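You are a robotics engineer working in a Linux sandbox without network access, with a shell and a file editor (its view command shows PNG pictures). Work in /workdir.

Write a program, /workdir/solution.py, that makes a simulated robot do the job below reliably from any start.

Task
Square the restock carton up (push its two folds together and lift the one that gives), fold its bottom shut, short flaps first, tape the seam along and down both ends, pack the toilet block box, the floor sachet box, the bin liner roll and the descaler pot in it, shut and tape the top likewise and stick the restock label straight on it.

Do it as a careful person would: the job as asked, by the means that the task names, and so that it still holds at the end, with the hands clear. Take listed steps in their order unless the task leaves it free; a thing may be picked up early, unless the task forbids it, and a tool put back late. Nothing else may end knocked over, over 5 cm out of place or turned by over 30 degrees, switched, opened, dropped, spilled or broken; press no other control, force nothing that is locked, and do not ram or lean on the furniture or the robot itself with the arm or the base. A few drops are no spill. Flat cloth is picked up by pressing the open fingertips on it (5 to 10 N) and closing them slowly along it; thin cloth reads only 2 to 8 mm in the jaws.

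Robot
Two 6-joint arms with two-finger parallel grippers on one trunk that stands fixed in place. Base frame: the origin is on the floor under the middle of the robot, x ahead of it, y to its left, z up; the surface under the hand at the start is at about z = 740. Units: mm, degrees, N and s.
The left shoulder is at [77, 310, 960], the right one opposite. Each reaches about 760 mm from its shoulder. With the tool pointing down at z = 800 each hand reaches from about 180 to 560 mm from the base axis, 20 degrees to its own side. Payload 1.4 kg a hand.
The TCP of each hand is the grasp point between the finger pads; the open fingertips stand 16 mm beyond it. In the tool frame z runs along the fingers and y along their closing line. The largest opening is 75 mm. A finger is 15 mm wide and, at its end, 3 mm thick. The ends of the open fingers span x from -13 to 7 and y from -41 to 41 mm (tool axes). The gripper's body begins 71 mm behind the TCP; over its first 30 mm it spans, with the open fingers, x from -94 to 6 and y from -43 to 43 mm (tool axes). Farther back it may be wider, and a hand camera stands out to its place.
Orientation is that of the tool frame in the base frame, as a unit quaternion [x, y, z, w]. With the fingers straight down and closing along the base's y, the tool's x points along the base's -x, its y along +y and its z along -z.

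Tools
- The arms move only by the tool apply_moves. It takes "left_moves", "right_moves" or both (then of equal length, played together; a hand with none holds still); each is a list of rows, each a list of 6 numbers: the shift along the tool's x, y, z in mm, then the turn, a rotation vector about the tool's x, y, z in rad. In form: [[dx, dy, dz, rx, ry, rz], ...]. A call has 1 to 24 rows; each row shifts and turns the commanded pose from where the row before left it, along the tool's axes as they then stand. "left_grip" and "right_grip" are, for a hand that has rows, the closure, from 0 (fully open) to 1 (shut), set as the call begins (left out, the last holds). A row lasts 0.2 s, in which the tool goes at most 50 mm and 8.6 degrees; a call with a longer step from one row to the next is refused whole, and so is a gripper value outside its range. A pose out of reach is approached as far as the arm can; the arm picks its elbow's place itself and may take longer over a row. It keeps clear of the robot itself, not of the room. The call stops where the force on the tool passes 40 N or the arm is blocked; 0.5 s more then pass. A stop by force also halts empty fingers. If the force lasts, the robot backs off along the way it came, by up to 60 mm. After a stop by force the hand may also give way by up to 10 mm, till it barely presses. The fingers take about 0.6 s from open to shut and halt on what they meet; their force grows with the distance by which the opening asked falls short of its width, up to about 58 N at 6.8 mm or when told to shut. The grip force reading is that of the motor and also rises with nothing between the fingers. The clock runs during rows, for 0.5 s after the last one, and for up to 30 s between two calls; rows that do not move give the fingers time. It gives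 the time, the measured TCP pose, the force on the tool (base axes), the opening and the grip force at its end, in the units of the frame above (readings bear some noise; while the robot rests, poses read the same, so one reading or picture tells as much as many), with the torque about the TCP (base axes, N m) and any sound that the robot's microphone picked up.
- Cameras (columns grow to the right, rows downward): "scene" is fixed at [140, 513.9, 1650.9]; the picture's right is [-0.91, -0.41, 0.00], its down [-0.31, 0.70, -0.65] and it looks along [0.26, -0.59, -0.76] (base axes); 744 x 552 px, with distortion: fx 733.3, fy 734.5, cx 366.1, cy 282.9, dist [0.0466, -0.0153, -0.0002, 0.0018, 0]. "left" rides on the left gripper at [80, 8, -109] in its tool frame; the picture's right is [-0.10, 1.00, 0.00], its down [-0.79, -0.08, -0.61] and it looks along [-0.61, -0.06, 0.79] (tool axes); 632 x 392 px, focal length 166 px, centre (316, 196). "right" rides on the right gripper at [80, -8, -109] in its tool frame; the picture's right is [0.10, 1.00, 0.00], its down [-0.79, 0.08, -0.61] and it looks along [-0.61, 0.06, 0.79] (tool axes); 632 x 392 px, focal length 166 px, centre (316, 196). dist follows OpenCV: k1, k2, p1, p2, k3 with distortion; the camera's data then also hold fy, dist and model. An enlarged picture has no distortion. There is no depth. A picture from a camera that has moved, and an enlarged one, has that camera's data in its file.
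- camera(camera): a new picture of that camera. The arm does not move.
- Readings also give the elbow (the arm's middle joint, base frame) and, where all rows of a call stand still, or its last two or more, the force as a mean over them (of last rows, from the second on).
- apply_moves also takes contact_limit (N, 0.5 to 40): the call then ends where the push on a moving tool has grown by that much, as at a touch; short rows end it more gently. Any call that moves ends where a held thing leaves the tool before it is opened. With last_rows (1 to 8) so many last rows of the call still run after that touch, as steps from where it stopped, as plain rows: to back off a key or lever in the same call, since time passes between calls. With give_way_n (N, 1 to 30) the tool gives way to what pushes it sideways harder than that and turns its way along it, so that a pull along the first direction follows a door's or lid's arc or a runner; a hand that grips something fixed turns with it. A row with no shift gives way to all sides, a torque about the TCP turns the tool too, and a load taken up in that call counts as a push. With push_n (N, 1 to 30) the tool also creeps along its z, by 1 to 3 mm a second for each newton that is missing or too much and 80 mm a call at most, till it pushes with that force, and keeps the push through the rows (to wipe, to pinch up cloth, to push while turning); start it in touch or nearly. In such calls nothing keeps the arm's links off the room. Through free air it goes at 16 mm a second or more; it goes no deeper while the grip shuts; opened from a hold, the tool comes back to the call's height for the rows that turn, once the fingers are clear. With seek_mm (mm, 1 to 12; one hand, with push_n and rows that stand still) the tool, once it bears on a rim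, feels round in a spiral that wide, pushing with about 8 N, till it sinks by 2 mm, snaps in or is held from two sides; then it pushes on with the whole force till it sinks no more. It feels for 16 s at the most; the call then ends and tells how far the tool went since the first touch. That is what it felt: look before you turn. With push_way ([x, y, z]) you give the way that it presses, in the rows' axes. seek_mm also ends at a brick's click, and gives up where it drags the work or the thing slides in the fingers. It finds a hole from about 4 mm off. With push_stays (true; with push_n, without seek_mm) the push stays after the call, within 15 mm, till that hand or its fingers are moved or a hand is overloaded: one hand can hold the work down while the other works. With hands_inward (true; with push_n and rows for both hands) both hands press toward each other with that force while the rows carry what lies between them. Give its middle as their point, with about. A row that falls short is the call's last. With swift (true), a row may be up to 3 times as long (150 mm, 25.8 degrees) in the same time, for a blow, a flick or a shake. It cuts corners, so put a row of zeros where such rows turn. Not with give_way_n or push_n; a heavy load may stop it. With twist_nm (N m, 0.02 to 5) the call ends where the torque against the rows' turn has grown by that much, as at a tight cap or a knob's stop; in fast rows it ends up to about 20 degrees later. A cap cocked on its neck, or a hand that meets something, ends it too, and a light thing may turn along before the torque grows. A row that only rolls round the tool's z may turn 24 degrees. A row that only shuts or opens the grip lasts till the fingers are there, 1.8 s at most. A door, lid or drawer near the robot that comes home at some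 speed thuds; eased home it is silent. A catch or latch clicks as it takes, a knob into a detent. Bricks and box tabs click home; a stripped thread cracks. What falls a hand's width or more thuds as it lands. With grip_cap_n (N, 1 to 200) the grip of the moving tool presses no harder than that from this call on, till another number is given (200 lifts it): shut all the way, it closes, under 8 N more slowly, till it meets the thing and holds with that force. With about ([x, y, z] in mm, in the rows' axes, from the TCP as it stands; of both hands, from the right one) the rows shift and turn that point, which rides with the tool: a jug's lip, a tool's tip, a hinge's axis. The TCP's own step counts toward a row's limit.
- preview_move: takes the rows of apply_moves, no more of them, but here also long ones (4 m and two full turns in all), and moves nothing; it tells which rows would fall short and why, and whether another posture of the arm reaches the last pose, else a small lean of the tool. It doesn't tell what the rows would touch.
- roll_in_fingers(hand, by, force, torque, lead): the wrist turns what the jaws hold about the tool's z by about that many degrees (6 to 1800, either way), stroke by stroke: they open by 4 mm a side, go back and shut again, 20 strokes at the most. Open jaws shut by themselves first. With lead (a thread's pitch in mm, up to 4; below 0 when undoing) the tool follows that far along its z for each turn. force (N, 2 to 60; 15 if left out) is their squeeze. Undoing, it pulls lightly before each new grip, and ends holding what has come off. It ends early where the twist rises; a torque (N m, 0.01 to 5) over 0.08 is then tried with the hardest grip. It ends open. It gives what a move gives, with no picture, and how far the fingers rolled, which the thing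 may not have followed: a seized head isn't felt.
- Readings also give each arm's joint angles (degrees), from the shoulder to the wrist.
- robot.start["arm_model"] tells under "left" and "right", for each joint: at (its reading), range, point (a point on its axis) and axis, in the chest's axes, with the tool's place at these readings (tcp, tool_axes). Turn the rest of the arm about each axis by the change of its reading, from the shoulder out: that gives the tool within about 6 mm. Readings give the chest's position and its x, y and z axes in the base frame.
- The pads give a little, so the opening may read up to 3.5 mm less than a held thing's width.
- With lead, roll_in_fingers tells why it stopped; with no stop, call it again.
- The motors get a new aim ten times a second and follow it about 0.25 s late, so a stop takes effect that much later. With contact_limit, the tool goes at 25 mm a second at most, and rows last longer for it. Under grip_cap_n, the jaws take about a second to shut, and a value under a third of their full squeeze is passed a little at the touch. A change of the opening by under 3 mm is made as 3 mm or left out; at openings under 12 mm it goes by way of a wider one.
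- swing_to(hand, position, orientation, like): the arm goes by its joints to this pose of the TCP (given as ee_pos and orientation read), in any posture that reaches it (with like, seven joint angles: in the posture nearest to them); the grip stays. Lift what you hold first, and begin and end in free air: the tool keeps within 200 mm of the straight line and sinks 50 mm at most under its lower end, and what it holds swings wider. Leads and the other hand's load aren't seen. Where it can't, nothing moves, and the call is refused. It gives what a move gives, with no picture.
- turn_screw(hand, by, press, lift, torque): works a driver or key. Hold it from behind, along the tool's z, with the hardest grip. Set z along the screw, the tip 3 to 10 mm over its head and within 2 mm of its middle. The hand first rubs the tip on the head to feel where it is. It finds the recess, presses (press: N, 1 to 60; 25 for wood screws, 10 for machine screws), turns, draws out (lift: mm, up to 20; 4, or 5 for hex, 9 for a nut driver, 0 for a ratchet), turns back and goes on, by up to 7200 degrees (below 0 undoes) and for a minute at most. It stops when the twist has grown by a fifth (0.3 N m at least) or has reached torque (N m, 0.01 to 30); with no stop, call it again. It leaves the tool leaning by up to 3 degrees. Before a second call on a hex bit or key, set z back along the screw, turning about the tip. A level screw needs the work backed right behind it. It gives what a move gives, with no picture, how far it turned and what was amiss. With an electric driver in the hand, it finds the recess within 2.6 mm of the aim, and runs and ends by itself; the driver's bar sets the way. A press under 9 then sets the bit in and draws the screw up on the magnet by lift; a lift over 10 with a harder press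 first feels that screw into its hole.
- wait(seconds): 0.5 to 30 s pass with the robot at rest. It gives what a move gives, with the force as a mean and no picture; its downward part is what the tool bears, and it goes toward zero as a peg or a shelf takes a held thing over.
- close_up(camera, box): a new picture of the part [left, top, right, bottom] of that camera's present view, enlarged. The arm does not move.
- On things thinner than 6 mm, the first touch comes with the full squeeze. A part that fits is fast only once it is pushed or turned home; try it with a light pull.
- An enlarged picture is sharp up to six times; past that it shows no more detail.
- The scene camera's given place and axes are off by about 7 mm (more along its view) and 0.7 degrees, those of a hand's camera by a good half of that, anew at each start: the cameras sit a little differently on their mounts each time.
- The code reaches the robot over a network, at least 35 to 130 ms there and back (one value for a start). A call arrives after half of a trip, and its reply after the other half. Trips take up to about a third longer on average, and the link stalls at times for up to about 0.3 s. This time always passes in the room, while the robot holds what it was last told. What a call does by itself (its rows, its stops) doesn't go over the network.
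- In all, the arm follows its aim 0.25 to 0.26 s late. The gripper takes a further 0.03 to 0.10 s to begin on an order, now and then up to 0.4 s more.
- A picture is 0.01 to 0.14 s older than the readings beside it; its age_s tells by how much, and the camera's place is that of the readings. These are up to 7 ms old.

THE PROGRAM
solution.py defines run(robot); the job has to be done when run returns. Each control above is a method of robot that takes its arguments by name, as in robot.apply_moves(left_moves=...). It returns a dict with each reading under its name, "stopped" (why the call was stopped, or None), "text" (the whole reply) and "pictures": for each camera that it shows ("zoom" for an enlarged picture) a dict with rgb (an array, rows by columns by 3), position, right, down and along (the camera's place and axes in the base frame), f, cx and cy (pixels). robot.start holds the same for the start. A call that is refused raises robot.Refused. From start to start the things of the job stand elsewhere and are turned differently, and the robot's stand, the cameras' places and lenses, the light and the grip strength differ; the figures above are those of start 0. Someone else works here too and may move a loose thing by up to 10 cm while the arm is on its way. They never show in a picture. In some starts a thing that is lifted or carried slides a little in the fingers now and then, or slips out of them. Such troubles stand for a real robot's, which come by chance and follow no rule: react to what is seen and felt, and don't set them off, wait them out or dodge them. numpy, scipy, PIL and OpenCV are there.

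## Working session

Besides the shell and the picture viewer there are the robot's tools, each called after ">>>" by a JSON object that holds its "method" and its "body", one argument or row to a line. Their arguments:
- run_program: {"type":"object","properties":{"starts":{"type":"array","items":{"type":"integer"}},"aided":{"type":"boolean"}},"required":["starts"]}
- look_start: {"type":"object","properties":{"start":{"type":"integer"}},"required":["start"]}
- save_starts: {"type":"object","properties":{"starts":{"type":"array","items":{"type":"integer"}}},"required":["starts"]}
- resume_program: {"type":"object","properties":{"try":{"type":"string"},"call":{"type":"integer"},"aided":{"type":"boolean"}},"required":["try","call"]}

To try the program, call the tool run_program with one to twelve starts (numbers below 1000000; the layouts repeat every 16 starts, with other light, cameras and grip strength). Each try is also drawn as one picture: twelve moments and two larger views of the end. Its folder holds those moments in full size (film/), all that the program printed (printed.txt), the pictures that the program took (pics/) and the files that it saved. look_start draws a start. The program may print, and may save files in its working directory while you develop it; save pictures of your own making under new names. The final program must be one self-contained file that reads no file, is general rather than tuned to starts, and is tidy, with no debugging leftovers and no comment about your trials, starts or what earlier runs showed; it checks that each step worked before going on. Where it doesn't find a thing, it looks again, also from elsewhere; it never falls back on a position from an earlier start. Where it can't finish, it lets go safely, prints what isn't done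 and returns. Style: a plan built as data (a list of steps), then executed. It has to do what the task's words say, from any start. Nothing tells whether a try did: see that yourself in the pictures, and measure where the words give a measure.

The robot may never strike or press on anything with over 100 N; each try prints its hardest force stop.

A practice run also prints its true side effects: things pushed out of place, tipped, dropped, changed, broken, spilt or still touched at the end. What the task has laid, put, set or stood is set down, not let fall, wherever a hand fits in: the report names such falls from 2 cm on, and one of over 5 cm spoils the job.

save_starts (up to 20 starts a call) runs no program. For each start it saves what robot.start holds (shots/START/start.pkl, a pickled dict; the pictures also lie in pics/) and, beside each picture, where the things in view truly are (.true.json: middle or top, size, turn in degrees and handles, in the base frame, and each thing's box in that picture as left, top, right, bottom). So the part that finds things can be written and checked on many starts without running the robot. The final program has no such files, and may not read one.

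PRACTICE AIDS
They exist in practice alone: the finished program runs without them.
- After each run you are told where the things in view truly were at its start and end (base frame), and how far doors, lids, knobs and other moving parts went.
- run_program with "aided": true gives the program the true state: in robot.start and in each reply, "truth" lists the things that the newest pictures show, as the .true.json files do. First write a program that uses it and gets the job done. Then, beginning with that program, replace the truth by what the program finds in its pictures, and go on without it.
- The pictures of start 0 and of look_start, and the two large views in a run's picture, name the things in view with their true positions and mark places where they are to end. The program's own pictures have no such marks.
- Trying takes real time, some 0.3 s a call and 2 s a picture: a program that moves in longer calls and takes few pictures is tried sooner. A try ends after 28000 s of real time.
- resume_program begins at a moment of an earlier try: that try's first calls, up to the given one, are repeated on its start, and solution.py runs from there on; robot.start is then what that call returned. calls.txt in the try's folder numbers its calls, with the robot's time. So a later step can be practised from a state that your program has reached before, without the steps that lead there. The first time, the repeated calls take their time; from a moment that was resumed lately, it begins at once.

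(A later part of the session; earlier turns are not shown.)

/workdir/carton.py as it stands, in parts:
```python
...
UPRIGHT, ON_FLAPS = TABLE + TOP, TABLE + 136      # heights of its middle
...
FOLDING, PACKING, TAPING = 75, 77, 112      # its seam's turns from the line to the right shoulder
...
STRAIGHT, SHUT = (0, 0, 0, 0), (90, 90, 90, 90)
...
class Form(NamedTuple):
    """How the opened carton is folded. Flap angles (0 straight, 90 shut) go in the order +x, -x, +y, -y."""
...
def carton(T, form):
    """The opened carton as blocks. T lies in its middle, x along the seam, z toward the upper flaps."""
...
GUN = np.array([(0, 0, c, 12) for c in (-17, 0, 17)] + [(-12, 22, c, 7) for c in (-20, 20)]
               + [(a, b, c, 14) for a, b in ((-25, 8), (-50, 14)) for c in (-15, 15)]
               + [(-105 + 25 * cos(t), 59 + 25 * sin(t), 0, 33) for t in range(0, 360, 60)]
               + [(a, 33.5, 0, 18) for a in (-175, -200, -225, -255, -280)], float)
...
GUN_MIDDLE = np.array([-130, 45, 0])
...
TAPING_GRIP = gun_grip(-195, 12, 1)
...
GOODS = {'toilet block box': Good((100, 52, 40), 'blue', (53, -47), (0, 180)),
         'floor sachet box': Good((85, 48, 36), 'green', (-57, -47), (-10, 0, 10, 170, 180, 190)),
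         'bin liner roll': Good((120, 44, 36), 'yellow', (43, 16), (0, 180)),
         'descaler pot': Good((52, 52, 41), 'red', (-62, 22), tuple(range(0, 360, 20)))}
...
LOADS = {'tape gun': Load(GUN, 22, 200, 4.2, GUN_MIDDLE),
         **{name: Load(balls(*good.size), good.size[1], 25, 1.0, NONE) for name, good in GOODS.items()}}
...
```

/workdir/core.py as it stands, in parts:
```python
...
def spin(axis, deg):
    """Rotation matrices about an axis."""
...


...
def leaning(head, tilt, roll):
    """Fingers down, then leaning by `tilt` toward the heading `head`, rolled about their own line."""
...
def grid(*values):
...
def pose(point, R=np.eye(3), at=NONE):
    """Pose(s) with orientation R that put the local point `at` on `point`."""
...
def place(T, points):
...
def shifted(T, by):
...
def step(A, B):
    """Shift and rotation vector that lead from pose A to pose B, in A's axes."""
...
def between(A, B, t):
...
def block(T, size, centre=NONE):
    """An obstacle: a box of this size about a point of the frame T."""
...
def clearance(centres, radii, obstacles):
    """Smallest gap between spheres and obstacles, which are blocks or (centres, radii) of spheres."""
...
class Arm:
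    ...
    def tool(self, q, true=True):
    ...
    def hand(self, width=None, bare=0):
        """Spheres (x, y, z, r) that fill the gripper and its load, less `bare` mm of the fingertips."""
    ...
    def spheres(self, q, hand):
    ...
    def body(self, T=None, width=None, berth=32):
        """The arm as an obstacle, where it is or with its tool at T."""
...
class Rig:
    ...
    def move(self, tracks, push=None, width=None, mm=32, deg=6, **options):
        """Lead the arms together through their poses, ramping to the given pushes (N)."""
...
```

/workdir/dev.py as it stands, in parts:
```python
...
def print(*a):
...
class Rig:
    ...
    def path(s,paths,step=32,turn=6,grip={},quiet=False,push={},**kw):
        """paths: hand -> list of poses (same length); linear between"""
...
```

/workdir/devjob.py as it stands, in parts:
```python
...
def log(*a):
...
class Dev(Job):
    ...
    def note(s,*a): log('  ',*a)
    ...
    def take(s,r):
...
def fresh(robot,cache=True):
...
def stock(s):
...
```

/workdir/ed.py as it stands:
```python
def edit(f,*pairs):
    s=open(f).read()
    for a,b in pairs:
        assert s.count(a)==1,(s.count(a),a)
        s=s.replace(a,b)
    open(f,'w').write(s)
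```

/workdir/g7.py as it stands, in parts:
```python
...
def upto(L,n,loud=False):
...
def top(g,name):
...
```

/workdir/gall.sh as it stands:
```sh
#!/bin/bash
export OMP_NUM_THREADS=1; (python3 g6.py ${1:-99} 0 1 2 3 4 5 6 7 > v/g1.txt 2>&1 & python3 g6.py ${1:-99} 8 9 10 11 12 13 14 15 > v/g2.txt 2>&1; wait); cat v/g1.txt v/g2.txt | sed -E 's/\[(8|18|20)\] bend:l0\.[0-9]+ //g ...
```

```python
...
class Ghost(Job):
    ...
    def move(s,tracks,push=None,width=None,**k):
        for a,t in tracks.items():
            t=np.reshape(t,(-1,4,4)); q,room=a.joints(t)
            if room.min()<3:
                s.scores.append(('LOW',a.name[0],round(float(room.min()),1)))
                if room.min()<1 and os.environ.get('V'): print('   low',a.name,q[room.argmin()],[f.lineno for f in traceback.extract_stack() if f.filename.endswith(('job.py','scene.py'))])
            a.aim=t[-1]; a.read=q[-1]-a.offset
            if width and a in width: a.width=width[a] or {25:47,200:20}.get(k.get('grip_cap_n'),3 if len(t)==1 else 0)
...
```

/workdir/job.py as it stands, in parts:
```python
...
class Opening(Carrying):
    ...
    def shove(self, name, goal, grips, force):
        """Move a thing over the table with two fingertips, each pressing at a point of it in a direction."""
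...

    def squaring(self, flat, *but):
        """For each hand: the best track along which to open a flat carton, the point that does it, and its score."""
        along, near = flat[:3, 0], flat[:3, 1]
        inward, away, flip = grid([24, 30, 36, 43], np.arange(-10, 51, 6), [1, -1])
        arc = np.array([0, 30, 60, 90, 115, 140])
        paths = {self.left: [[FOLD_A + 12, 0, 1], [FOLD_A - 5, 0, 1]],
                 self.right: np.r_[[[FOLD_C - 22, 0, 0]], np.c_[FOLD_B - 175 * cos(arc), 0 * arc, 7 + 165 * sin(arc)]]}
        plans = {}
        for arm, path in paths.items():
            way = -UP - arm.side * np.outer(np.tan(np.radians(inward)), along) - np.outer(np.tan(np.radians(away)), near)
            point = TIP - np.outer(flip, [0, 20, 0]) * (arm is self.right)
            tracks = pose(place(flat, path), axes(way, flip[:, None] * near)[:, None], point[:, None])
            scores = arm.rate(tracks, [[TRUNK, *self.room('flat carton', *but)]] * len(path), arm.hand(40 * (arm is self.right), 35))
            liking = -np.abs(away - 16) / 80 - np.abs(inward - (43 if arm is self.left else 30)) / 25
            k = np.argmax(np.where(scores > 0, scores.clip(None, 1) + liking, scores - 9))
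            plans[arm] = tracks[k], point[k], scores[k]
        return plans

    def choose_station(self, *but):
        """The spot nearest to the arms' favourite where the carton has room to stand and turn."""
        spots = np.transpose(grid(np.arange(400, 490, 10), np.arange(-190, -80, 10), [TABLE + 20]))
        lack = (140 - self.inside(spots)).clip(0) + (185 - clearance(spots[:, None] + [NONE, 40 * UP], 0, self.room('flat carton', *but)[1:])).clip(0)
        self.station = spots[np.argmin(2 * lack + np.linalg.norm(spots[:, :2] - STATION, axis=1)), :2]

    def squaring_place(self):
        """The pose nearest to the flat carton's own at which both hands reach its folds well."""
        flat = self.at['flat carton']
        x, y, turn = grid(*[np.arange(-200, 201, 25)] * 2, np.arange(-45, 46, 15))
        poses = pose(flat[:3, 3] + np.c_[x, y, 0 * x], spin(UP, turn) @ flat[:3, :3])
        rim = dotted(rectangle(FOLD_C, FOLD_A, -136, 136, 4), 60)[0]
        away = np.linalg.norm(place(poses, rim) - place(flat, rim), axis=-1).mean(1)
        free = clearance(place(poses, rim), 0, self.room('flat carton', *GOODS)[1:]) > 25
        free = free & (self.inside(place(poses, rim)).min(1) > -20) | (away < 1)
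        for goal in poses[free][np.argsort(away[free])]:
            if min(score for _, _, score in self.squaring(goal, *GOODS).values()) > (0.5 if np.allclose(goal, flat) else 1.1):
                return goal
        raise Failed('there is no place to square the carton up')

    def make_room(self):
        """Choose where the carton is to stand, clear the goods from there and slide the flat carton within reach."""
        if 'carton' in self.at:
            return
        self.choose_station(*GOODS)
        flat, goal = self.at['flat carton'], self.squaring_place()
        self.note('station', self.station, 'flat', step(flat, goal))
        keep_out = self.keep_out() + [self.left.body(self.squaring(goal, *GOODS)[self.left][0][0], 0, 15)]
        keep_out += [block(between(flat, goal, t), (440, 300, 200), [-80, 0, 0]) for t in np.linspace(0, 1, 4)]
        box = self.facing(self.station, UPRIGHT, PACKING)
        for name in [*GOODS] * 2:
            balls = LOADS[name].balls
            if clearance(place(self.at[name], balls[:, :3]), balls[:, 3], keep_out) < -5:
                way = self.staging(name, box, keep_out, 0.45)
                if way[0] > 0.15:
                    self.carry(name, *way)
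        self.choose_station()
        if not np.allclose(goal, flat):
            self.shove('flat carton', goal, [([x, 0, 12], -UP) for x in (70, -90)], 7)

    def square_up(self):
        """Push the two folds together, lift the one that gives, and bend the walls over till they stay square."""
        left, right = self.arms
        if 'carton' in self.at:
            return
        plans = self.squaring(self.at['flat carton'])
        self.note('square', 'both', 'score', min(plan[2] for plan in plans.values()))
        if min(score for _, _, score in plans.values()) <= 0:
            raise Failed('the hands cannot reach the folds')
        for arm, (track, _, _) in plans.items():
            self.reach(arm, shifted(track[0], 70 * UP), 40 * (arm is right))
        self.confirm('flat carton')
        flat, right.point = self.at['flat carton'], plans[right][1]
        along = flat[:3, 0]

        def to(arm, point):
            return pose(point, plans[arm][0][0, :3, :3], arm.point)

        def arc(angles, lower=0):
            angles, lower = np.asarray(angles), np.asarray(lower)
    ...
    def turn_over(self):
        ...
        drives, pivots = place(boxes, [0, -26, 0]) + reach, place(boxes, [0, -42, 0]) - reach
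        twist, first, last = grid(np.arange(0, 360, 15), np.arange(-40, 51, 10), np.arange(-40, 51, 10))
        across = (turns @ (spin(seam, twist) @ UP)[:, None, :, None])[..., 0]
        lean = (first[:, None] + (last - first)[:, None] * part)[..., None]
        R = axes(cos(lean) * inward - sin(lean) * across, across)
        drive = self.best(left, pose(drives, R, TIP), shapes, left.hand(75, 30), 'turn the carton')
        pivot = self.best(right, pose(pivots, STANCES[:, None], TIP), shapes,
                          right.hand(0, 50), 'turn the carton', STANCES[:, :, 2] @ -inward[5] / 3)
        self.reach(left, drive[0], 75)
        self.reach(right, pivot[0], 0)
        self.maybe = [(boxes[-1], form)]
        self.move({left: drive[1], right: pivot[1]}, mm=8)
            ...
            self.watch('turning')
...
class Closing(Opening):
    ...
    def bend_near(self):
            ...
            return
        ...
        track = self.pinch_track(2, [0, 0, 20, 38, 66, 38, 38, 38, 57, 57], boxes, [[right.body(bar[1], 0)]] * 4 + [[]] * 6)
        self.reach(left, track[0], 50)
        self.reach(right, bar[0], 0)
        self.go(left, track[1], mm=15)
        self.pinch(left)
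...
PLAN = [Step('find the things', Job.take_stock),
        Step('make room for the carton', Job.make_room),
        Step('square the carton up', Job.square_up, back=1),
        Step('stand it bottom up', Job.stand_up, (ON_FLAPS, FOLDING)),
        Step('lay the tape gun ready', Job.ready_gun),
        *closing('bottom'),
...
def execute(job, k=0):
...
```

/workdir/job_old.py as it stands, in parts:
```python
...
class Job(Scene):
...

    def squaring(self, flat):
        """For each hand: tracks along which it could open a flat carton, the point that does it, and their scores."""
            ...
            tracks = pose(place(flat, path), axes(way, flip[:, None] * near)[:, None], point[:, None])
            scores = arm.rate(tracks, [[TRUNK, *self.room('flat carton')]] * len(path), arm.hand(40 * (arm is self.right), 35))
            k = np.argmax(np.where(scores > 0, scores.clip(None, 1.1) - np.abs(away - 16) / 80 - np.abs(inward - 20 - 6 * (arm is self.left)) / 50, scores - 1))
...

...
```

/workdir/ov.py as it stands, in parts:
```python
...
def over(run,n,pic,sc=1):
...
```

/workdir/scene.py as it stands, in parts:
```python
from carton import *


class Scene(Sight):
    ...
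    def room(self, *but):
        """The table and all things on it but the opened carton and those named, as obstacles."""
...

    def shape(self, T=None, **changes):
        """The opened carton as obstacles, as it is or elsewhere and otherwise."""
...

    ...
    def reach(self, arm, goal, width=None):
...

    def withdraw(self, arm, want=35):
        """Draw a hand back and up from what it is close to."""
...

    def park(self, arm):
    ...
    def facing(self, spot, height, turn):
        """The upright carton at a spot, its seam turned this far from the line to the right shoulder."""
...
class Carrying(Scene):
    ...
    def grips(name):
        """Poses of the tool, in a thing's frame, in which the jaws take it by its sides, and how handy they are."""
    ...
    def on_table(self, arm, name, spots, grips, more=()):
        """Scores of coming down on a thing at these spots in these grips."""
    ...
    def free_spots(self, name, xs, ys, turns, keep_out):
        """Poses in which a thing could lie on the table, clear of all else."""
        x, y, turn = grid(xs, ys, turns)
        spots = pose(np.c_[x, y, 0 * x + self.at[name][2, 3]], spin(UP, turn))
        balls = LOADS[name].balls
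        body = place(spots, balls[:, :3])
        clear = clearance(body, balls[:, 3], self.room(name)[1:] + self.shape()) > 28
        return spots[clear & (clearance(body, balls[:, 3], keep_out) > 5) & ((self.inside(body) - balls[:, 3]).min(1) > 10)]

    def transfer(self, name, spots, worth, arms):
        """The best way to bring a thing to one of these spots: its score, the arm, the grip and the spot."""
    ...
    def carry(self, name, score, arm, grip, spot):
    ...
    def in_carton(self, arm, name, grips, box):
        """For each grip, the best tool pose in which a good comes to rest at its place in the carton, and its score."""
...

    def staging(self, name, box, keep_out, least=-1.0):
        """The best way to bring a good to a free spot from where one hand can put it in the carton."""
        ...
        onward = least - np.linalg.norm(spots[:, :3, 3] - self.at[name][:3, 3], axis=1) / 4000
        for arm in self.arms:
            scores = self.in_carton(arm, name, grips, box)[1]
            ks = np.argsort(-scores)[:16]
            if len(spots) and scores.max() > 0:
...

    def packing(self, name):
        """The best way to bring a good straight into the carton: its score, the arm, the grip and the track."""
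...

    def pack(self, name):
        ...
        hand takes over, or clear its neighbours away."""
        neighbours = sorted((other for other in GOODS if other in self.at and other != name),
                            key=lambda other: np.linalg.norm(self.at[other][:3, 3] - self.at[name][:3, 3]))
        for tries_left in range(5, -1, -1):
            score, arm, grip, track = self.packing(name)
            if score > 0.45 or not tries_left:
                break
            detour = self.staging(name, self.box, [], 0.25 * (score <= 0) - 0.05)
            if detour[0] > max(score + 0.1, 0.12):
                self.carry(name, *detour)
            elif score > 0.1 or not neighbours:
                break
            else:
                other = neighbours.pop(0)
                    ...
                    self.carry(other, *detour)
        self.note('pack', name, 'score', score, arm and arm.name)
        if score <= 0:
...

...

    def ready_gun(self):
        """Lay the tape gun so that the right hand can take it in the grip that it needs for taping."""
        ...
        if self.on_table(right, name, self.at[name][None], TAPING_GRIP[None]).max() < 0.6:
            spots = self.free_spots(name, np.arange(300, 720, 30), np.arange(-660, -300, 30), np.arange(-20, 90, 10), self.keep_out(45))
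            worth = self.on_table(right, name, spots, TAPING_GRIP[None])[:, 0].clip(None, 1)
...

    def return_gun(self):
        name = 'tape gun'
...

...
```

View /workdir/v/a.png

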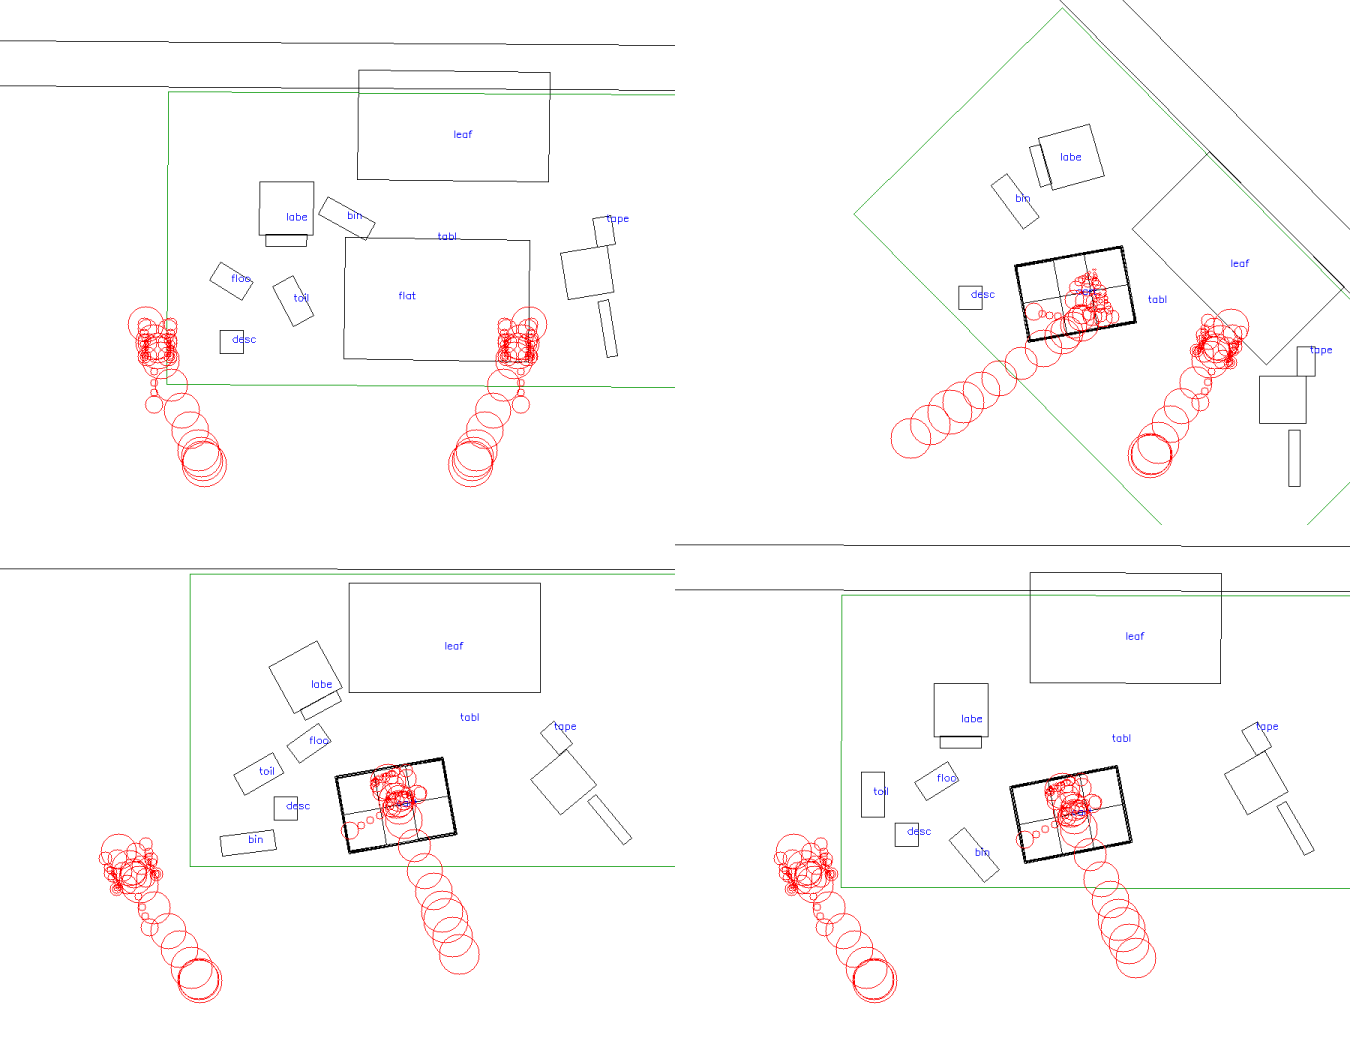

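```bash
cd /workdir && python3 - <<'EOF'
from ed import edit
s=open('scene.py').read()
i=s.index("    def staging(self"); j=s.index("    def packing(self")
s=s[:i]+'''    def staging(self, name, box, keep_out, interim=-1.0):
        """The best way to bring a good to a free spot from where one hand can put it in the carton.
        A spot from where it can merely be taken again is worth `interim`."""
        grips, (length, width, _) = self.grips(name)[0], GOODS[name].size
        spots = self.free_spots(name, np.arange(260, 640, 45), np.arange(-455, 420, 45), np.arange(0, 180 if length > width else 1, 20), keep_out)
        worth, standing = np.full(len(spots), -1.0), carton(box, Form(lower=SHUT))
        for arm in self.arms if len(spots) else ():
            scores = self.in_carton(arm, name, grips, box)[1].clip(interim)
            ks = np.argsort(-scores - RANDOM.uniform(0, 0.01, len(scores)))[:18]
            worth = np.maximum(worth, np.minimum(self.on_table(arm, name, spots, grips[ks], standing), scores[ks]).max(1))
        return self.transfer(name, spots, worth - np.linalg.norm(spots[:, :3, 3] - self.at[name][:3, 3], axis=1) / 9000, self.arms)

    def intrusion(self, name, keep_out):
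        balls = LOADS[name].balls
        return -clearance(place(self.at[name], balls[:, :3]), balls[:, 3], keep_out)

    def make_way(self, name):
        """Move the other good that is most in the way of taking this one or of handing it over. False if none can be."""
        others = {other: self.at.pop(other) for other in GOODS if other in self.at and other != name}
        spot = self.staging(name, self.box, [])[3]
        self.at.update(others)
        keep_out = [(np.array([T[:3, 3] for T in (spot, self.at[name]) if T is not None]), np.array([105.0]))]
        for other in sorted(others, key=lambda other: -self.intrusion(other, keep_out)):
            way = self.staging(other, self.box, keep_out, 0.45) if self.intrusion(other, keep_out) > 0 else (0,)
            if way[0] > 0.1:
                self.carry(other, *way)
                return True
        return False

'''+s[j:]
i=s.index("        neighbours = sorted("); j=s.index("        self.note('pack', name")
s=s[:i]+'''        for tries_left in range(5, -1, -1):
            score, arm, grip, track = self.packing(name)
            if score > 0.45 or not tries_left:
                break
            detour = self.staging(name, self.box, [])
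            if detour[0] > max(score + 0.1, 0.3) or not self.make_way(name):
                if detour[0] < score + 0.05:
                    break
                self.carry(name, *detour)
'''+s[j:]
open('scene.py','w').write(s)
edit('job.py',("""            balls = LOADS[name].balls
            if clearance(place(self.at[name], balls[:, :3]), balls[:, 3], keep_out) < -5:
                way = self.staging(name, box, keep_out, 0.45)
                if way[0] > 0.15:
""","""            later = max(self.on_table(arm, name, self.at[name][None], self.grips(name)[0], carton(box, Form(lower=SHUT))).max() for arm in self.arms)
            if self.intrusion(name, keep_out) > 5 or later < 0.2:
                way = self.staging(name, box, keep_out, 0.45)
                if way[0] > 0.12:
"""))
EOF
./gall.sh 16
```

```text
0 [ 400. -170.] [1] ct0.97 [2] squa:b1.04 [4] ct0.98 [6] bend:l0.22 [11] turn:l1.08 turn:r0.98 [13] pt1.06 [14] pf0.82 [15] pb0.49 LOW2.6 [16] pd0.85 8s
1 [ 470. -130.] [1] ct0.43 move:l1.6 move:r1.68 [2] squa:b1.24 [4] ct0.9 [6]  LOW2.0 [11] turn:l1.44 turn:r1.07 [13] pt1.06 [14] pf0.49 [15] cb0.69 pb0.6 [16] pd0.72 8s
2 [ 420. -130.] [1] cf0.75 [2] squa:b1.33 [4] ct0.98 [11] turn:l1.2 turn:r1.07 [13] pt1.03 [14] pf0.82 [15] cb0.69 pb0.6 [16] pd1.05 9s
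3 [ 420. -130.] [2] squa:b1.01 [4] ct1.0 [11] turn:l1.2 turn:r1.07 [13] pt1.06 [14] pf0.82 [15] cb0.69 pb0.6 [16] pd1.05 8s
4 [ 440. -130.] [2] squa:b0.95 [4] ct0.96 [11] turn:l1.4 turn:r1.07 [13] ct0.64 pt1.06 [14] pf0.82 [15] cd0.77 cb0.68 pb0.6 [16] pd0.86 10s
5 [ 430. -140.] [1] ct0.44 move:l1.1 move:r1.84 [2] squa:b1.07 [4] ct0.95 [11] turn:l1.33 turn:r0.62 [13] ct0.92 pt1.04 LOW-0.8 [14] pf0.82 [15] cd0.76 pb0.0 FAILED no hand can bring the bin liner roll into the carton[9, 351] 11s
6 [ 470. -130.] [1] ct0.42 move:l2.08 move:r1.5 [2] squa:b1.12 [4] ct0.88 [6]  LOW2.0 [11] turn:l1.44 turn:r1.07 [13] ct0.95 pt1.06 [14] pf0.71 [15] cb0.64 pb0.66 [16] pd0.72 9s
7 [ 440. -130.] [1] cd0.77 [2] squa:b1.06 [4] ct0.98 [11] turn:l1.4 turn:r1.07 [13] ct0.95 pt1.06 [14] pf0.82 [15] cb0.69 pb0.6 [16] pd0.86 10s
8 [ 460. -130.] [1] ct0.43 [2] squa:b1.03 [4] ct0.95 [11] turn:l1.4 turn:r1.07 [13] cd0.4 ct0.76 pt0.98 LOW-0.8 [14] pf0.57 [15] pb0.51 [16] cd0.73 pd0.85 12s
9 [ 470. -130.] [1] ct0.8 cf0.63 cd0.65 [2] squa:b1.13 [4] ct0.84 [6]  LOW2.0 [11] turn:l1.33 turn:r1.07 [13] pt1.06 [14] pf0.71 [15] cb0.7 pb0.6 LOW-0.8 [16] pd0.72 9s
10 [ 420. -140.] [1] ct0.94 cf0.75 move:l1.58 move:r1.62 FAILED no free way for the left arm[9, 87, 20, 115, 403, 321] 5s
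11 [ 460. -130.] [1] ct0.42 cf0.76 [2] squa:b1.33 [4] ct0.79 [11] turn:l1.37 turn:r1.07 [13] cb0.66 ct0.96 pt1.06 [14] pf0.82 [15] pb0.6 [16] pd0.85 9s
12 [ 430. -130.] [1] ct0.87 cf0.73 cb0.61 cd0.77 [2] squa:b1.2 [4] ct0.89 [11] turn:l1.22 turn:r1.07 [13] pt1.06 [14] pf0.82 [15] pb0.66 [16] pd0.83 9s
13 [ 440. -130.] [1] ct0.42 cb0.71 [2] squa:b1.12 [4] ct0.97 [11] turn:l1.33 turn:r1.07 [13] cd0.39 ct0.96 pt1.06 [14] pf0.82 [15] pb0.6 [16] cd0.74 pd0.86 13s
14 [ 440. -130.] [1] ct0.92 [2] squa:b0.89 LOW-0.1 [11] turn:l1.4 turn:r1.07 [13] pt1.06 [14] pf0.82 [15] cb0.68 pb0.6 [16] pd0.86 8s
15 [ 440. -130.] [1] ct0.57 cf0.74 cd0.76 [2] squa:b1.07 [4] ct0.93 [11] turn:l1.4 turn:r1.07 [13] pt1.06 [14] pf0.82 [15] pb0.61 [16] pd0.86 8s
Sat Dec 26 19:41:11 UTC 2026
```

```bash
cd /workdir && python3 - <<'EOF'
from ed import edit
edit('scene.py',("    def withdraw(self","""    def gather(self, goals, widths):
        \"\"\"Bring both hands to their poses, the left one first.\"\"\"
        if clearance(*self.right.spheres(self.right.q, self.right.hand()), [self.left.body(goals[0])]) < 60:
            self.park(self.right)
        for arm, goal, width in zip(self.arms, goals, widths):
            self.reach(arm, goal, width)

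    def withdraw(self"""))
edit('job.py',
("""        for arm in self.arms:
            self.reach(arm, tracks[arm][0], 0)
        self.move({arm: track[1] for""","""        self.gather([track[0] for track in tracks.values()], (0, 0))
        self.move({arm: track[1] for"""),
("""        for arm, (track, _, _) in plans.items():
            self.reach(arm, shifted(track[0], 70 * UP), 40 * (arm is right))
""","""        self.gather([shifted(track[0], 70 * UP) for track, _, _ in plans.values()], (0, 40))
"""),
("""        self.reach(left, drive[0], 75)
        self.reach(right, pivot[0], 0)
""","""        self.gather([drive[0], pivot[0]], (75, 0))
"""),
("""        for arm in self.arms:
            self.reach(arm, tracks[arm][0], 0)
        self.move({arm: track[1:] for""","""        self.gather([track[0] for track in tracks.values()], (0, 0))
        self.move({arm: track[1:] for"""),
("""        self.reach(left, track[0], 50)
        self.reach(right, bar[0], 0)
""","""        self.gather([track[0], bar[0]], (50, 0))
"""))
s=open('job.py').read()
i=s.index("    def make_room(self):"); j=s.index("    def square_up(self):")
s=s[:i]+'''    def clear_goods(self, flats):
        """Move the goods that lie where the flat carton or the opened one needs room, or that it would shut in."""
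        keep_out = self.keep_out() + [self.left.body(self.squaring(flats[-1], *GOODS)[self.left][0][0], 0, 15)]
        keep_out += [block(flat, (440, 300, 200), [-80, 0, 0]) for flat in flats]
        box = self.facing(self.station, UPRIGHT, PACKING)
        for name in [*GOODS] * 2:
            later = max(self.on_table(arm, name, self.at[name][None], self.grips(name)[0], carton(box, Form(lower=SHUT))).max()
                        for arm in self.arms)
            if self.intrusion(name, keep_out) > 5 or later < 0.2:
                way = self.staging(name, box, keep_out, 0.45)
                if way[0] > 0.12:
                    self.carry(name, *way)

    def make_room(self):
        """Choose where the carton is to stand, clear the goods from there and slide the flat carton within reach."""
        if 'carton' in self.at:
            return
        self.choose_station(*GOODS)
        flat, goal = self.at['flat carton'], self.squaring_place()
        self.note('station', self.station, 'flat', step(flat, goal))
        if not np.allclose(goal, flat):
            self.clear_goods([between(flat, goal, t) for t in np.linspace(0, 1, 4)])
            self.shove('flat carton', goal, [([x, 0, 12], -UP) for x in (70, -90)], 7)
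        self.clear_goods([self.at['flat carton']])
        self.choose_station()

'''+s[j:]
open('job.py','w').write(s)
EOF
export OMP_NUM_THREADS=1; (python3 g6.py 99 5 1 > v/g1.txt 2>&1 & python3 g6.py 99 10 6 0 > v/g2.txt 2>&1; wait); cat v/g1.txt v/g2.txt
```

```text
5 [ 430. -140.] [1] carr:t0.44 move:l1.1 move:r1.84 carr:d0.39 [2] squa:b-0.62 FAILED the hands cannot reach the folds[9, 102] 3s
1 [ 470. -130.] [1] carr:t0.43 move:l1.6 move:r1.68 [2] squa:b1.24 [4] carr:t0.9 [6]  LOW2.0 [8] bend:l0.28 [11] turn:l1.44 turn:r1.07 [13] pack:t1.06 [14] pack:f0.49 [15] carr:b0.69 pack:b0.6 LOW1.3 [16] pack:d0.72 [18] bend:l0.15 [20] bend:l0.28 [23] carr:t1.0 [25] labe:r0.75 [26] dab:l1.91 [27] dab:l1.81 dab:r2.0 11s
10 [ 420. -140.] [1] carr:t0.94 carr:f0.75 move:l1.58 move:r1.62 [2] squa:b1.11 [4] carr:t0.94 [8] bend:l0.28 [11] turn:l1.19 turn:r1.08 [13] pack:t1.06 [14] pack:f0.82 [15] pack:b0.66 [16] pack:d0.86 [18] bend:l0.15 [20] bend:l0.28 [23] carr:t1.0 [24] move:l1.18 move:r0.72 [25] labe:r0.77 [26] dab:l1.67 [27] dab:l1.81 dab:r2.0 12s
6 [ 470. -130.] [1] carr:t0.42 move:l2.08 move:r1.5 [2] squa:b1.12 [4] carr:t0.88 [6]  LOW2.0 [8] bend:l0.28 [11] turn:l1.44 turn:r1.07 [13] carr:t0.95 pack:t1.06 [14] pack:f0.71 [15] carr:b0.64 pack:b0.66 [16] pack:d0.72 [18] bend:l0.15 [20] bend:l0.28 [23] carr:t1.0 [24] move:l1.25 move:r0.72 [25] labe:l0.87 [26] dab:r1.98 [27] dab:l1.81 dab:r2.0 15s
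0 [ 400. -170.] [1] carr:t0.97 [2] squa:b1.04 [4] carr:t0.98 [6] bend:l0.22 [8] bend:l0.28 [11] turn:l1.08 turn:r0.98 [13] pack:t1.06 [14] pack:f0.82 [15] pack:b0.49 LOW2.6 [16] pack:d0.85 [18] bend:l0.15 [20] bend:l0.13 [23] carr:t1.0 [24] move:l1.16 move:r0.89 [25] labe:r0.87 [26] dab:l1.43 [27] dab:l1.81 dab:r2.0 11s
```

```bash
cd /workdir && cat > g8.py <<'EOF'
from g7 import *
ims=[top(upto(5,0),'v/t.png')]
g=upto(5,1,True); ims.append(top(g,'v/t.png')); name='bin liner roll'
gr=g.grips(name)[0]; sc=g.on_table(g.right,name,g.at[name][None],gr)[0]; print(np.sort(sc)[::-1][:10], [(g.at[name]@G)[:3,2] for G in gr[np.argsort(-sc)[:5]]])
print([ (a.name,p[2]) for a,p in g.squaring(g.at['flat carton']).items()])
cv2.imwrite('v/a.png',cv2.resize(np.hstack(ims),None,fx=.75,fy=.75,interpolation=cv2.INTER_AREA))
EOF
OMP_NUM_THREADS=1 python3 g8.py
```

```text
   station [ 440. -130.] flat [69.6 12.6  0.   0.   0.   0.5]
   carry toilet block box score 0.4356297189665815 left [530. 130.] 0
   move the flat carton left score 1.0992380777994792 z [ 0.  -0.4 -0.9] [ 0.  -0.4 -0.9]
   move the flat carton right score 1.8367887847309268 z [ 0.  0. -1.] [ 0.  0. -1.]
   carry descaler pot score 0.38654733963653454 right [ 260. -455.] 0
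[1.  1.  0.9 0.9 0.5 0.3 0.2 0.2 0.2 0.2] [array([ 0.6,  0.4, -0.7]), array([ 0.6,  0.4, -0.7]), array([ 0.6,  0.4, -0.7]), array([ 0.5,  0.4, -0.8]), array([ 0.6,  0.4, -0.7])]
[('left', np.float64(1.3325907389322917)), ('right', np.float64(-0.6163711547851562))]
```

View /workdir/v/a.png

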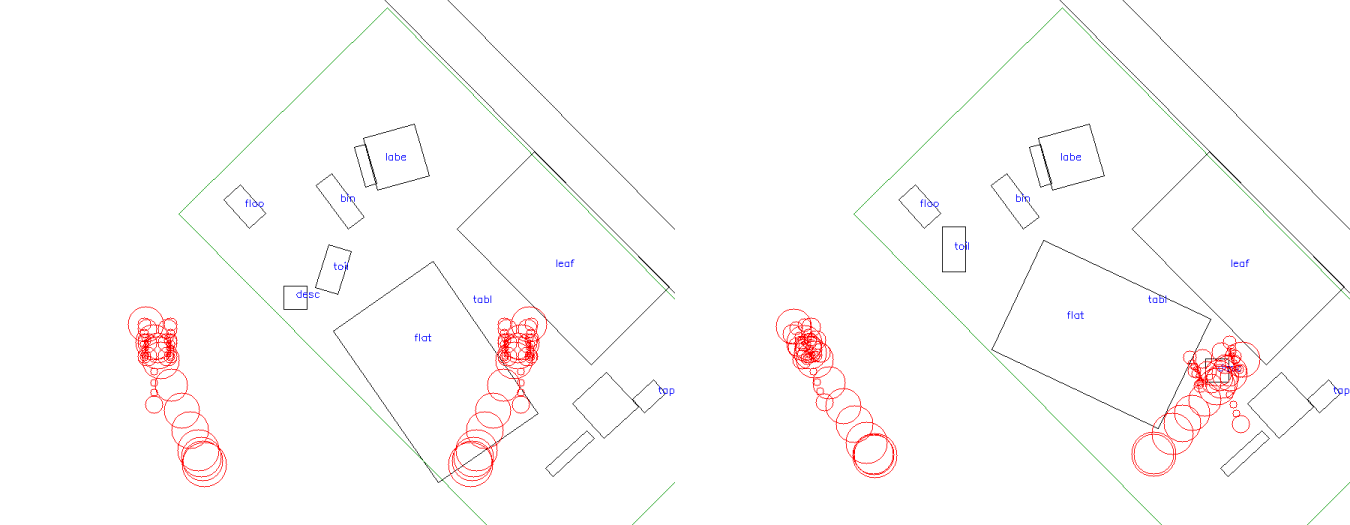

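```bash
cd /workdir && python3 - <<'EOF'
from ed import edit
edit('job.py',("""[self.left.body(self.squaring(flats[-1], *GOODS)[self.left][0][0], 0, 15)]""",
"""[arm.body(plan[0][0], 40, 15) for arm, plan in self.squaring(flats[-1], *GOODS).items()]"""))
edit('scene.py',("np.arange(260, 640, 45), np.arange(-455, 420, 45), np.arange(0, 180 if length > width else 1, 20), keep_out)\n",
"np.arange(-55, 640, 45), np.arange(-815, 420, 45), np.arange(0, 180 if length > width else 1, 20), keep_out)\n"),
("""        x, y, turn = grid(xs, ys, turns)
        spots = pose(np.c_[x, y, 0 * x + self.at[name][2, 3]], spin(UP, turn))
""","""        x, y, turn = grid(xs, ys, turns)
        spots = pose(np.c_[x, y, 0 * x + self.at[name][2, 3]], spin(UP, turn))[np.hypot(x - 60, np.abs(y) - 300) < 660]
"""),
("np.arange(300, 720, 30), np.arange(-660, -300, 30), np.arange(-20, 90, 10)","np.arange(300, 720, 30), np.arange(-720, -300, 30), np.arange(-20, 90, 10)"))
EOF
./gall.sh
```

```text
0 [ 440. -130.] [1] ct0.97 cb0.65 [2] squa:b1.04 [4] ct0.98 [11] turn:l1.09 turn:r1.07 [13] pt1.06 [14] pf0.82 [15] pb0.6 [16] pd0.86 [23] ct1.0 [24] move:l1.04 move:r0.9 [25] labe:l0.86 [26] dab:r1.31 15s
1 [ 470. -130.] [1] ct0.43 move:l1.6 move:r1.68 [2] squa:b1.24 [4] ct0.9 [6]  LOW2.0 [11] turn:l1.44 turn:r1.07 [13] pt1.06 [14] pf0.49 [15] cb0.69 pb0.6 LOW-0.8 [16] pd0.72 [23] ct1.0 [25] labe:r0.75 [26] dab:l1.91 11s
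2 [ 420. -130.] [1] cf0.75 [2] squa:b1.33 [4] ct0.98 [11] turn:l1.2 turn:r1.07 [13] pt1.03 [14] pf0.82 [15] cb0.69 pb0.6 [16] pd1.05 [23] ct1.0 [24] move:l1.13 move:r0.73 [25] labe:l0.86 [26] dab:r0.97 12s
3 [ 420. -130.] [1] cf0.75 [2] squa:b1.01 [4] ct1.0 [11] turn:l1.2 turn:r1.07 [13] pt1.06 [14] pf0.82 [15] cb0.69 pb0.6 [16] pd1.05 [23] ct1.0 [24] move:l1.13 move:r0.86 [25] labe:l0.87 [26] dab:r1.97 15s
4 [ 440. -130.] [2] squa:b0.95 [4] ct0.96 [11] turn:l1.4 turn:r1.07 [13] ct0.64 pt1.06 [14] pf0.82 [15] cd0.77 cb0.68 pb0.6 [16] pd0.86 [23] ct1.0 [24] move:l1.04 move:r0.9 [25] labe:l0.86 [26] dab:r1.31 18s
5 [ 440. -130.] [1] ct0.89 cb0.61 cd0.78 move:l1.1 move:r1.84 [2] squa:b0.94 [4] ct0.9 [11] turn:l1.4 turn:r0.59 [13] pt1.06 [14] pf0.82 [15] pb0.6 [16] pd0.86 [23] ct1.0 [24] move:l1.16 move:r0.63 [25] labe:l0.25 [26] dab:r1.98 18s
6 [ 470. -130.] [1] ct0.23 move:l2.08 move:r1.5 LOW2.6 [2] squa:b1.12 [4] ct0.81 [6]  LOW2.0 [11] turn:l1.44 turn:r1.07 [13] pt1.06 [14] pf0.71 [15] cb0.64 pb0.66 [16] pd0.72 [23] ct1.0 [24] move:l1.25 move:r0.72 [25] labe:l0.87 [26] dab:r1.98 15s
7 [ 440. -130.] [1] cd0.77 [2] squa:b1.06 [4] ct0.98 [11] turn:l1.4 turn:r1.07 [13] ct0.95 pt1.06 [14] pf0.82 [15] cb0.69 pb0.6 [16] pd0.86 [23] ct1.0 [24] move:l1.04 move:r0.9 [25] labe:l0.86 [26] dab:r1.31 14s
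8 [ 460. -130.] [1] ct0.9 cf0.75 [2] squa:b1.03 [4] ct0.88 [11] turn:l1.4 turn:r1.07 [13] pt1.06 [14] pf0.82 [15] pb0.51 [16] pd0.85 [23] ct1.0 [25] labe:r0.86 [26] dab:l1.91 10s
9 [ 470. -130.] [1] ct0.8 cf0.63 cd0.65 [2] squa:b1.13 [4] ct0.84 [6]  LOW2.0 [11] turn:l1.33 turn:r1.07 [13] pt1.06 [14] pf0.71 [15] cb0.7 pb0.6 LOW-0.8 [16] pd0.72 [23] ct1.0 [24] move:l1.25 move:r0.72 [25] labe:r0.86 [26] dab:l1.67 12s
10 [ 420. -140.] [1] ct0.94 cf0.75 move:l1.58 move:r1.62 [2] squa:b1.11 [4] ct0.94 [11] turn:l1.19 turn:r1.08 [13] pt1.06 [14] pf0.82 [15] pb0.66 [16] pd0.86 [23] ct1.0 [24] move:l1.18 move:r0.72 [25] labe:r0.77 [26] dab:l1.67 11s
11 [ 460. -130.] [1] ct0.91 cf0.76 [2] squa:b1.33 [4] ct-1.0 FAILED there is no place to put the tape gun[9, 386, 263] 1s
12 [ 430. -130.] [1] ct0.87 cf0.73 cb0.64 cd0.77 [2] squa:b1.2 [4] ct0.63 [11] turn:l1.22 turn:r1.07 [13] pt1.06 [14] pf0.82 [15] pb0.6 [16] pd0.83 [23] ct0.98 [24] move:l1.16 move:r0.88 [25] labe:r0.86 [26] dab:l1.91 12s
13 [ 440. -130.] [1] ct0.5 cb0.71 [2] squa:b1.12 [4] ct0.92 [11] turn:l1.33 turn:r1.07 [13] pt1.06 [14] pf0.82 [15] pb0.6 [16] pd0.86 [23] ct1.0 [25] labe:r0.64 [26] dab:l1.91 10s
14 [ 440. -130.] [1] ct0.92 [2] squa:b0.89 LOW-0.1 [11] turn:l1.4 turn:r1.07 [13] pt1.06 [14] pf0.82 [15] cb0.68 pb0.6 [16] pd0.86 [24] move:l1.04 move:r0.81 [25] labe:l0.86 [26] dab:r1.31 16s
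15 [ 440. -130.] [1] ct0.57 cf0.74 cd0.76 [2] squa:b1.07 [4] ct0.93 [11] turn:l1.4 turn:r1.07 [13] pt1.06 [14] pf0.82 [15] pb0.61 [16] pd0.86 [23] ct1.0 [25] labe:r0.79 [26] dab:l1.91 11s
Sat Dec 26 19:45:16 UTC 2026
```

```bash
cd /workdir && python3 - <<'EOF'
from ed import edit
edit('scene.py',("from carton import *\n","from carton import *\nfrom contextlib import contextmanager\n"),
("    def shape(self, T=None","""    @contextmanager
    def without(self, *names):
        \"\"\"Plan as if these things were not on the table.\"\"\"
        aside = {name: self.at.pop(name) for name in names if name in self.at}
        try:
            yield
        finally:
            self.at.update(aside)

    def shape(self, T=None"""),
("""        others = {other: self.at.pop(other) for other in GOODS if other in self.at and other != name}
        spot = self.staging(name, self.box, [])[3]
        self.at.update(others)
""","""        others = [other for other in GOODS if other in self.at and other != name]
        with self.without(*others):
            spot = self.staging(name, self.box, [])[3]
"""))
s=open('scene.py').read()
i=s.index("    def ready_gun(self):"); j=s.index("    def return_gun(self):")
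s=s[:i]+'''    def gun_readying(self):
        """The best way to lay the tape gun so that the right hand can take it in the grip that it needs for taping."""
        name, right = 'tape gun', self.right
        spots = self.free_spots(name, np.arange(300, 720, 30), np.arange(-720, -300, 30), np.arange(-20, 90, 10), self.keep_out(45))
        worth = self.on_table(right, name, spots, TAPING_GRIP[None])[:, 0].clip(None, 1) if len(spots) else np.zeros(0)
        worth -= np.linalg.norm(place(spots, GUN_MIDDLE) - place(self.gun_home, GUN_MIDDLE), axis=1) / 600
        return self.transfer(name, spots, worth, [right])

    def ready_gun(self):
        if self.on_table(self.right, 'tape gun', self.at['tape gun'][None], TAPING_GRIP[None]).max() < 0.6:
            self.carry('tape gun', *self.gun_readying())

'''+s[j:]
open('scene.py','w').write(s)
edit('job.py',("""        box = self.facing(self.station, UPRIGHT, PACKING)
        for name in [*GOODS] * 2:""","""        with self.without('flat carton', *GOODS):
            guns = [T for T in (self.at['tape gun'], self.gun_readying()[3]) if T is not None]
        keep_out += [(place(T, GUN[:, :3]), GUN[:, 3] + 32) for T in guns]
        box = self.facing(self.station, UPRIGHT, PACKING)
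        for name in [*GOODS] * 2:"""),
("    def squaring(self, flat, *but):","    def squaring(self, flat):"),
("self.room('flat carton', *but)]] * len(path)","self.room('flat carton')]] * len(path)"),
("    def choose_station(self, *but):","    def choose_station(self):"),
("self.room('flat carton', *but)[1:])).clip(0)","self.room('flat carton')[1:])).clip(0)"),
("self.room('flat carton', *GOODS)[1:]) > 25","self.room('flat carton')[1:]) > 25"),
("self.squaring(goal, *GOODS).values()","self.squaring(goal).values()"),
("""        keep_out = self.keep_out() + [arm.body(plan[0][0], 40, 15) for arm, plan in self.squaring(flats[-1], *GOODS).items()]
        keep_out += [block(flat, (440, 300, 200), [-80, 0, 0]) for flat in flats]
        with self.without('flat carton', *GOODS):
""","""        keep_out = self.keep_out() + [block(flat, (440, 300, 200), [-80, 0, 0]) for flat in flats]
        with self.without('flat carton', *GOODS):
            keep_out += [arm.body(plan[0][0], 40, 15) for arm, plan in self.squaring(flats[-1]).items()]
"""),
("""        self.choose_station(*GOODS)
        flat, goal = self.at['flat carton'], self.squaring_place()
""","""        with self.without(*GOODS):
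            self.choose_station()
            flat, goal = self.at['flat carton'], self.squaring_place()
"""))
EOF
./gall.sh
```

```text
0 [ 440. -130.] [1] ct0.97 cb0.65 [2] squa:b1.04 [4] ct0.98 [11] turn:l1.09 turn:r1.07 [13] pt1.06 [14] pf0.82 [15] pb0.6 [16] pd0.86 [23] ct1.0 [24] move:l1.04 move:r0.9 [25] labe:l0.86 [26] dab:r1.31 17s
1 [ 470. -130.] [1] ct0.43 move:l1.6 move:r1.68 [2] squa:b1.24 [4] ct0.9 [6]  LOW2.0 [11] turn:l1.44 turn:r1.07 [13] pt1.06 [14] pf0.49 [15] cb0.69 pb0.6 LOW-0.8 [16] pd0.72 [23] ct1.0 [25] labe:r0.75 [26] dab:l1.91 12s
2 [ 420. -130.] [1] cf0.75 [2] squa:b1.33 [4] ct0.98 [11] turn:l1.2 turn:r1.07 [13] pt1.03 [14] pf0.82 [15] cb0.69 pb0.6 [16] pd1.05 [23] ct1.0 [24] move:l1.13 move:r0.73 [25] labe:l0.86 [26] dab:r0.97 14s
3 [ 420. -130.] [1] cf0.75 [2] squa:b1.01 [4] ct1.0 [11] turn:l1.2 turn:r1.07 [13] pt1.06 [14] pf0.82 [15] cb0.69 pb0.6 [16] pd1.05 [23] ct1.0 [24] move:l1.13 move:r0.86 [25] labe:l0.87 [26] dab:r1.97 16s
4 [ 440. -130.] [2] squa:b0.95 [4] ct0.96 [11] turn:l1.4 turn:r1.07 [13] ct0.64 pt1.06 [14] pf0.82 [15] cd0.77 cb0.68 pb0.6 [16] pd0.86 [23] ct1.0 [24] move:l1.04 move:r0.9 [25] labe:l0.86 [26] dab:r1.31 18s
5 [ 440. -130.] [1] ct0.89 cb0.61 cd0.78 move:l1.1 move:r1.84 [2] squa:b0.94 [4] ct0.95 [11] turn:l1.4 turn:r0.59 [13] pt1.06 [14] pf0.82 [15] pb0.6 [16] pd0.86 [23] ct1.0 [24] move:l1.16 move:r0.63 [25] labe:l0.25 [26] dab:r1.98 16s
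6 [ 470. -130.] [1] ct0.42 move:l2.08 move:r1.5 [2] squa:b1.12 [4] ct0.88 [6]  LOW2.0 [11] turn:l1.44 turn:r1.07 [13] ct0.95 pt1.06 [14] pf0.71 [15] cb0.64 pb0.66 [16] pd0.72 [23] ct1.0 [24] move:l1.25 move:r0.72 [25] labe:l0.87 [26] dab:r1.98 14s
7 [ 440. -130.] [1] cd0.77 [2] squa:b1.06 [4] ct0.98 [11] turn:l1.4 turn:r1.07 [13] ct0.95 pt1.06 [14] pf0.82 [15] cb0.69 pb0.6 [16] pd0.86 [23] ct1.0 [24] move:l1.04 move:r0.9 [25] labe:l0.86 [26] dab:r1.31 17s
8 [ 460. -130.] [1] ct0.89 cf0.75 [2] squa:b1.03 [4] ct0.95 [11] turn:l1.4 turn:r1.07 [13] pt1.06 [14] pf0.82 [15] pb0.51 [16] pd0.85 [23] ct1.0 [25] labe:r0.86 [26] dab:l1.91 11s
9 [ 470. -130.] [1] ct0.8 cf0.63 cd0.65 [2] squa:b1.13 [4] ct0.84 [6]  LOW2.0 [11] turn:l1.33 turn:r1.07 [13] pt1.06 [14] pf0.71 [15] cb0.7 pb0.6 LOW-0.8 [16] pd0.72 [23] ct1.0 [24] move:l1.25 move:r0.72 [25] labe:r0.86 [26] dab:l1.67 13s
10 [ 420. -140.] [1] ct0.94 cf0.75 move:l1.58 move:r1.62 [2] squa:b1.11 [4] ct0.94 [11] turn:l1.19 turn:r1.08 [13] pt1.06 [14] pf0.82 [15] pb0.66 [16] pd0.86 [23] ct1.0 [24] move:l1.18 move:r0.72 [25] labe:r0.77 [26] dab:l1.67 12s
11 [ 460. -130.] [1] ct0.79 cf0.76 [2] squa:b1.33 [4] ct0.79 [11] turn:l1.37 turn:r1.07 [13] pt0.98 [14] pf0.82 [15] pb0.66 [16] pd0.85 [23] ct1.0 [25] labe:r0.86 [26] dab:l1.91 10s
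12 [ 430. -130.] [1] ct0.87 cf0.73 cb0.61 cd0.77 [2] squa:b1.2 [4] ct0.89 [11] turn:l1.22 turn:r1.07 [13] pt1.06 [14] pf0.78 [15] pb0.66 [16] pd0.83 [23] ct1.0 [24] move:l1.16 move:r0.88 [25] labe:r0.86 [26] dab:l1.91 13s
13 [ 440. -130.] [1] ct0.5 cb0.71 [2] squa:b1.12 [4] ct0.97 [11] turn:l1.33 turn:r1.07 [13] pt1.06 [14] pf0.82 [15] pb0.6 [16] pd0.86 [23] ct1.0 [25] labe:r0.64 [26] dab:l1.91 10s
14 [ 440. -130.] [1] ct0.92 [2] squa:b0.89 LOW-0.1 [11] turn:l1.4 turn:r1.07 [13] pt1.06 [14] pf0.82 [15] cb0.68 pb0.6 [16] pd0.86 [24] move:l1.04 move:r0.81 [25] labe:l0.86 [26] dab:r1.31 15s
15 [ 440. -130.] [1] ct0.57 cf0.74 cd0.76 [2] squa:b1.07 [4] ct0.93 [11] turn:l1.4 turn:r1.07 [13] pt1.06 [14] pf0.82 [15] pb0.61 [16] pd0.86 [23] ct1.0 [25] labe:r0.79 [26] dab:l1.91 11s
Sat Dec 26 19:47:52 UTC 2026
```

```bash
cd /workdir && cat > solution.py <<'EOF'
import sys; sys.path.insert(0,'/workdir')
from devjob import *
def test(j):
    a=j.left
    def L(t): log(t,'sent-read',step(a.sent,a.tool(a.read,False))*[1,1,1,57,57,57],'aim err',step(a.aim,a.now)*[1,1,1,57,57,57],j.t)
    T=pose([330,430,960],leaning(20,15,0)); j.go(a,T); L('moved')
    r=j.take(j.robot.swing_to(hand='left',position=a.sent[:3,3].tolist(),orientation=Rotation.from_matrix(a.sent[:3,:3]).as_quat().tolist())); L('swung'); log(r['text'][-300:])
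    j.go(a,shifted(T,[-40,30,30])); j.go(a,T); L('back')
@guard
def run(robot):
    j=fresh(robot); stock(j)
    if os.getcwd().endswith('t2'):
        try: test(j)
        except Exception as e: log('test',repr(e))
    execute(j,1)
EOF
python3 -c "import solution"
```

```text
(no output)
```

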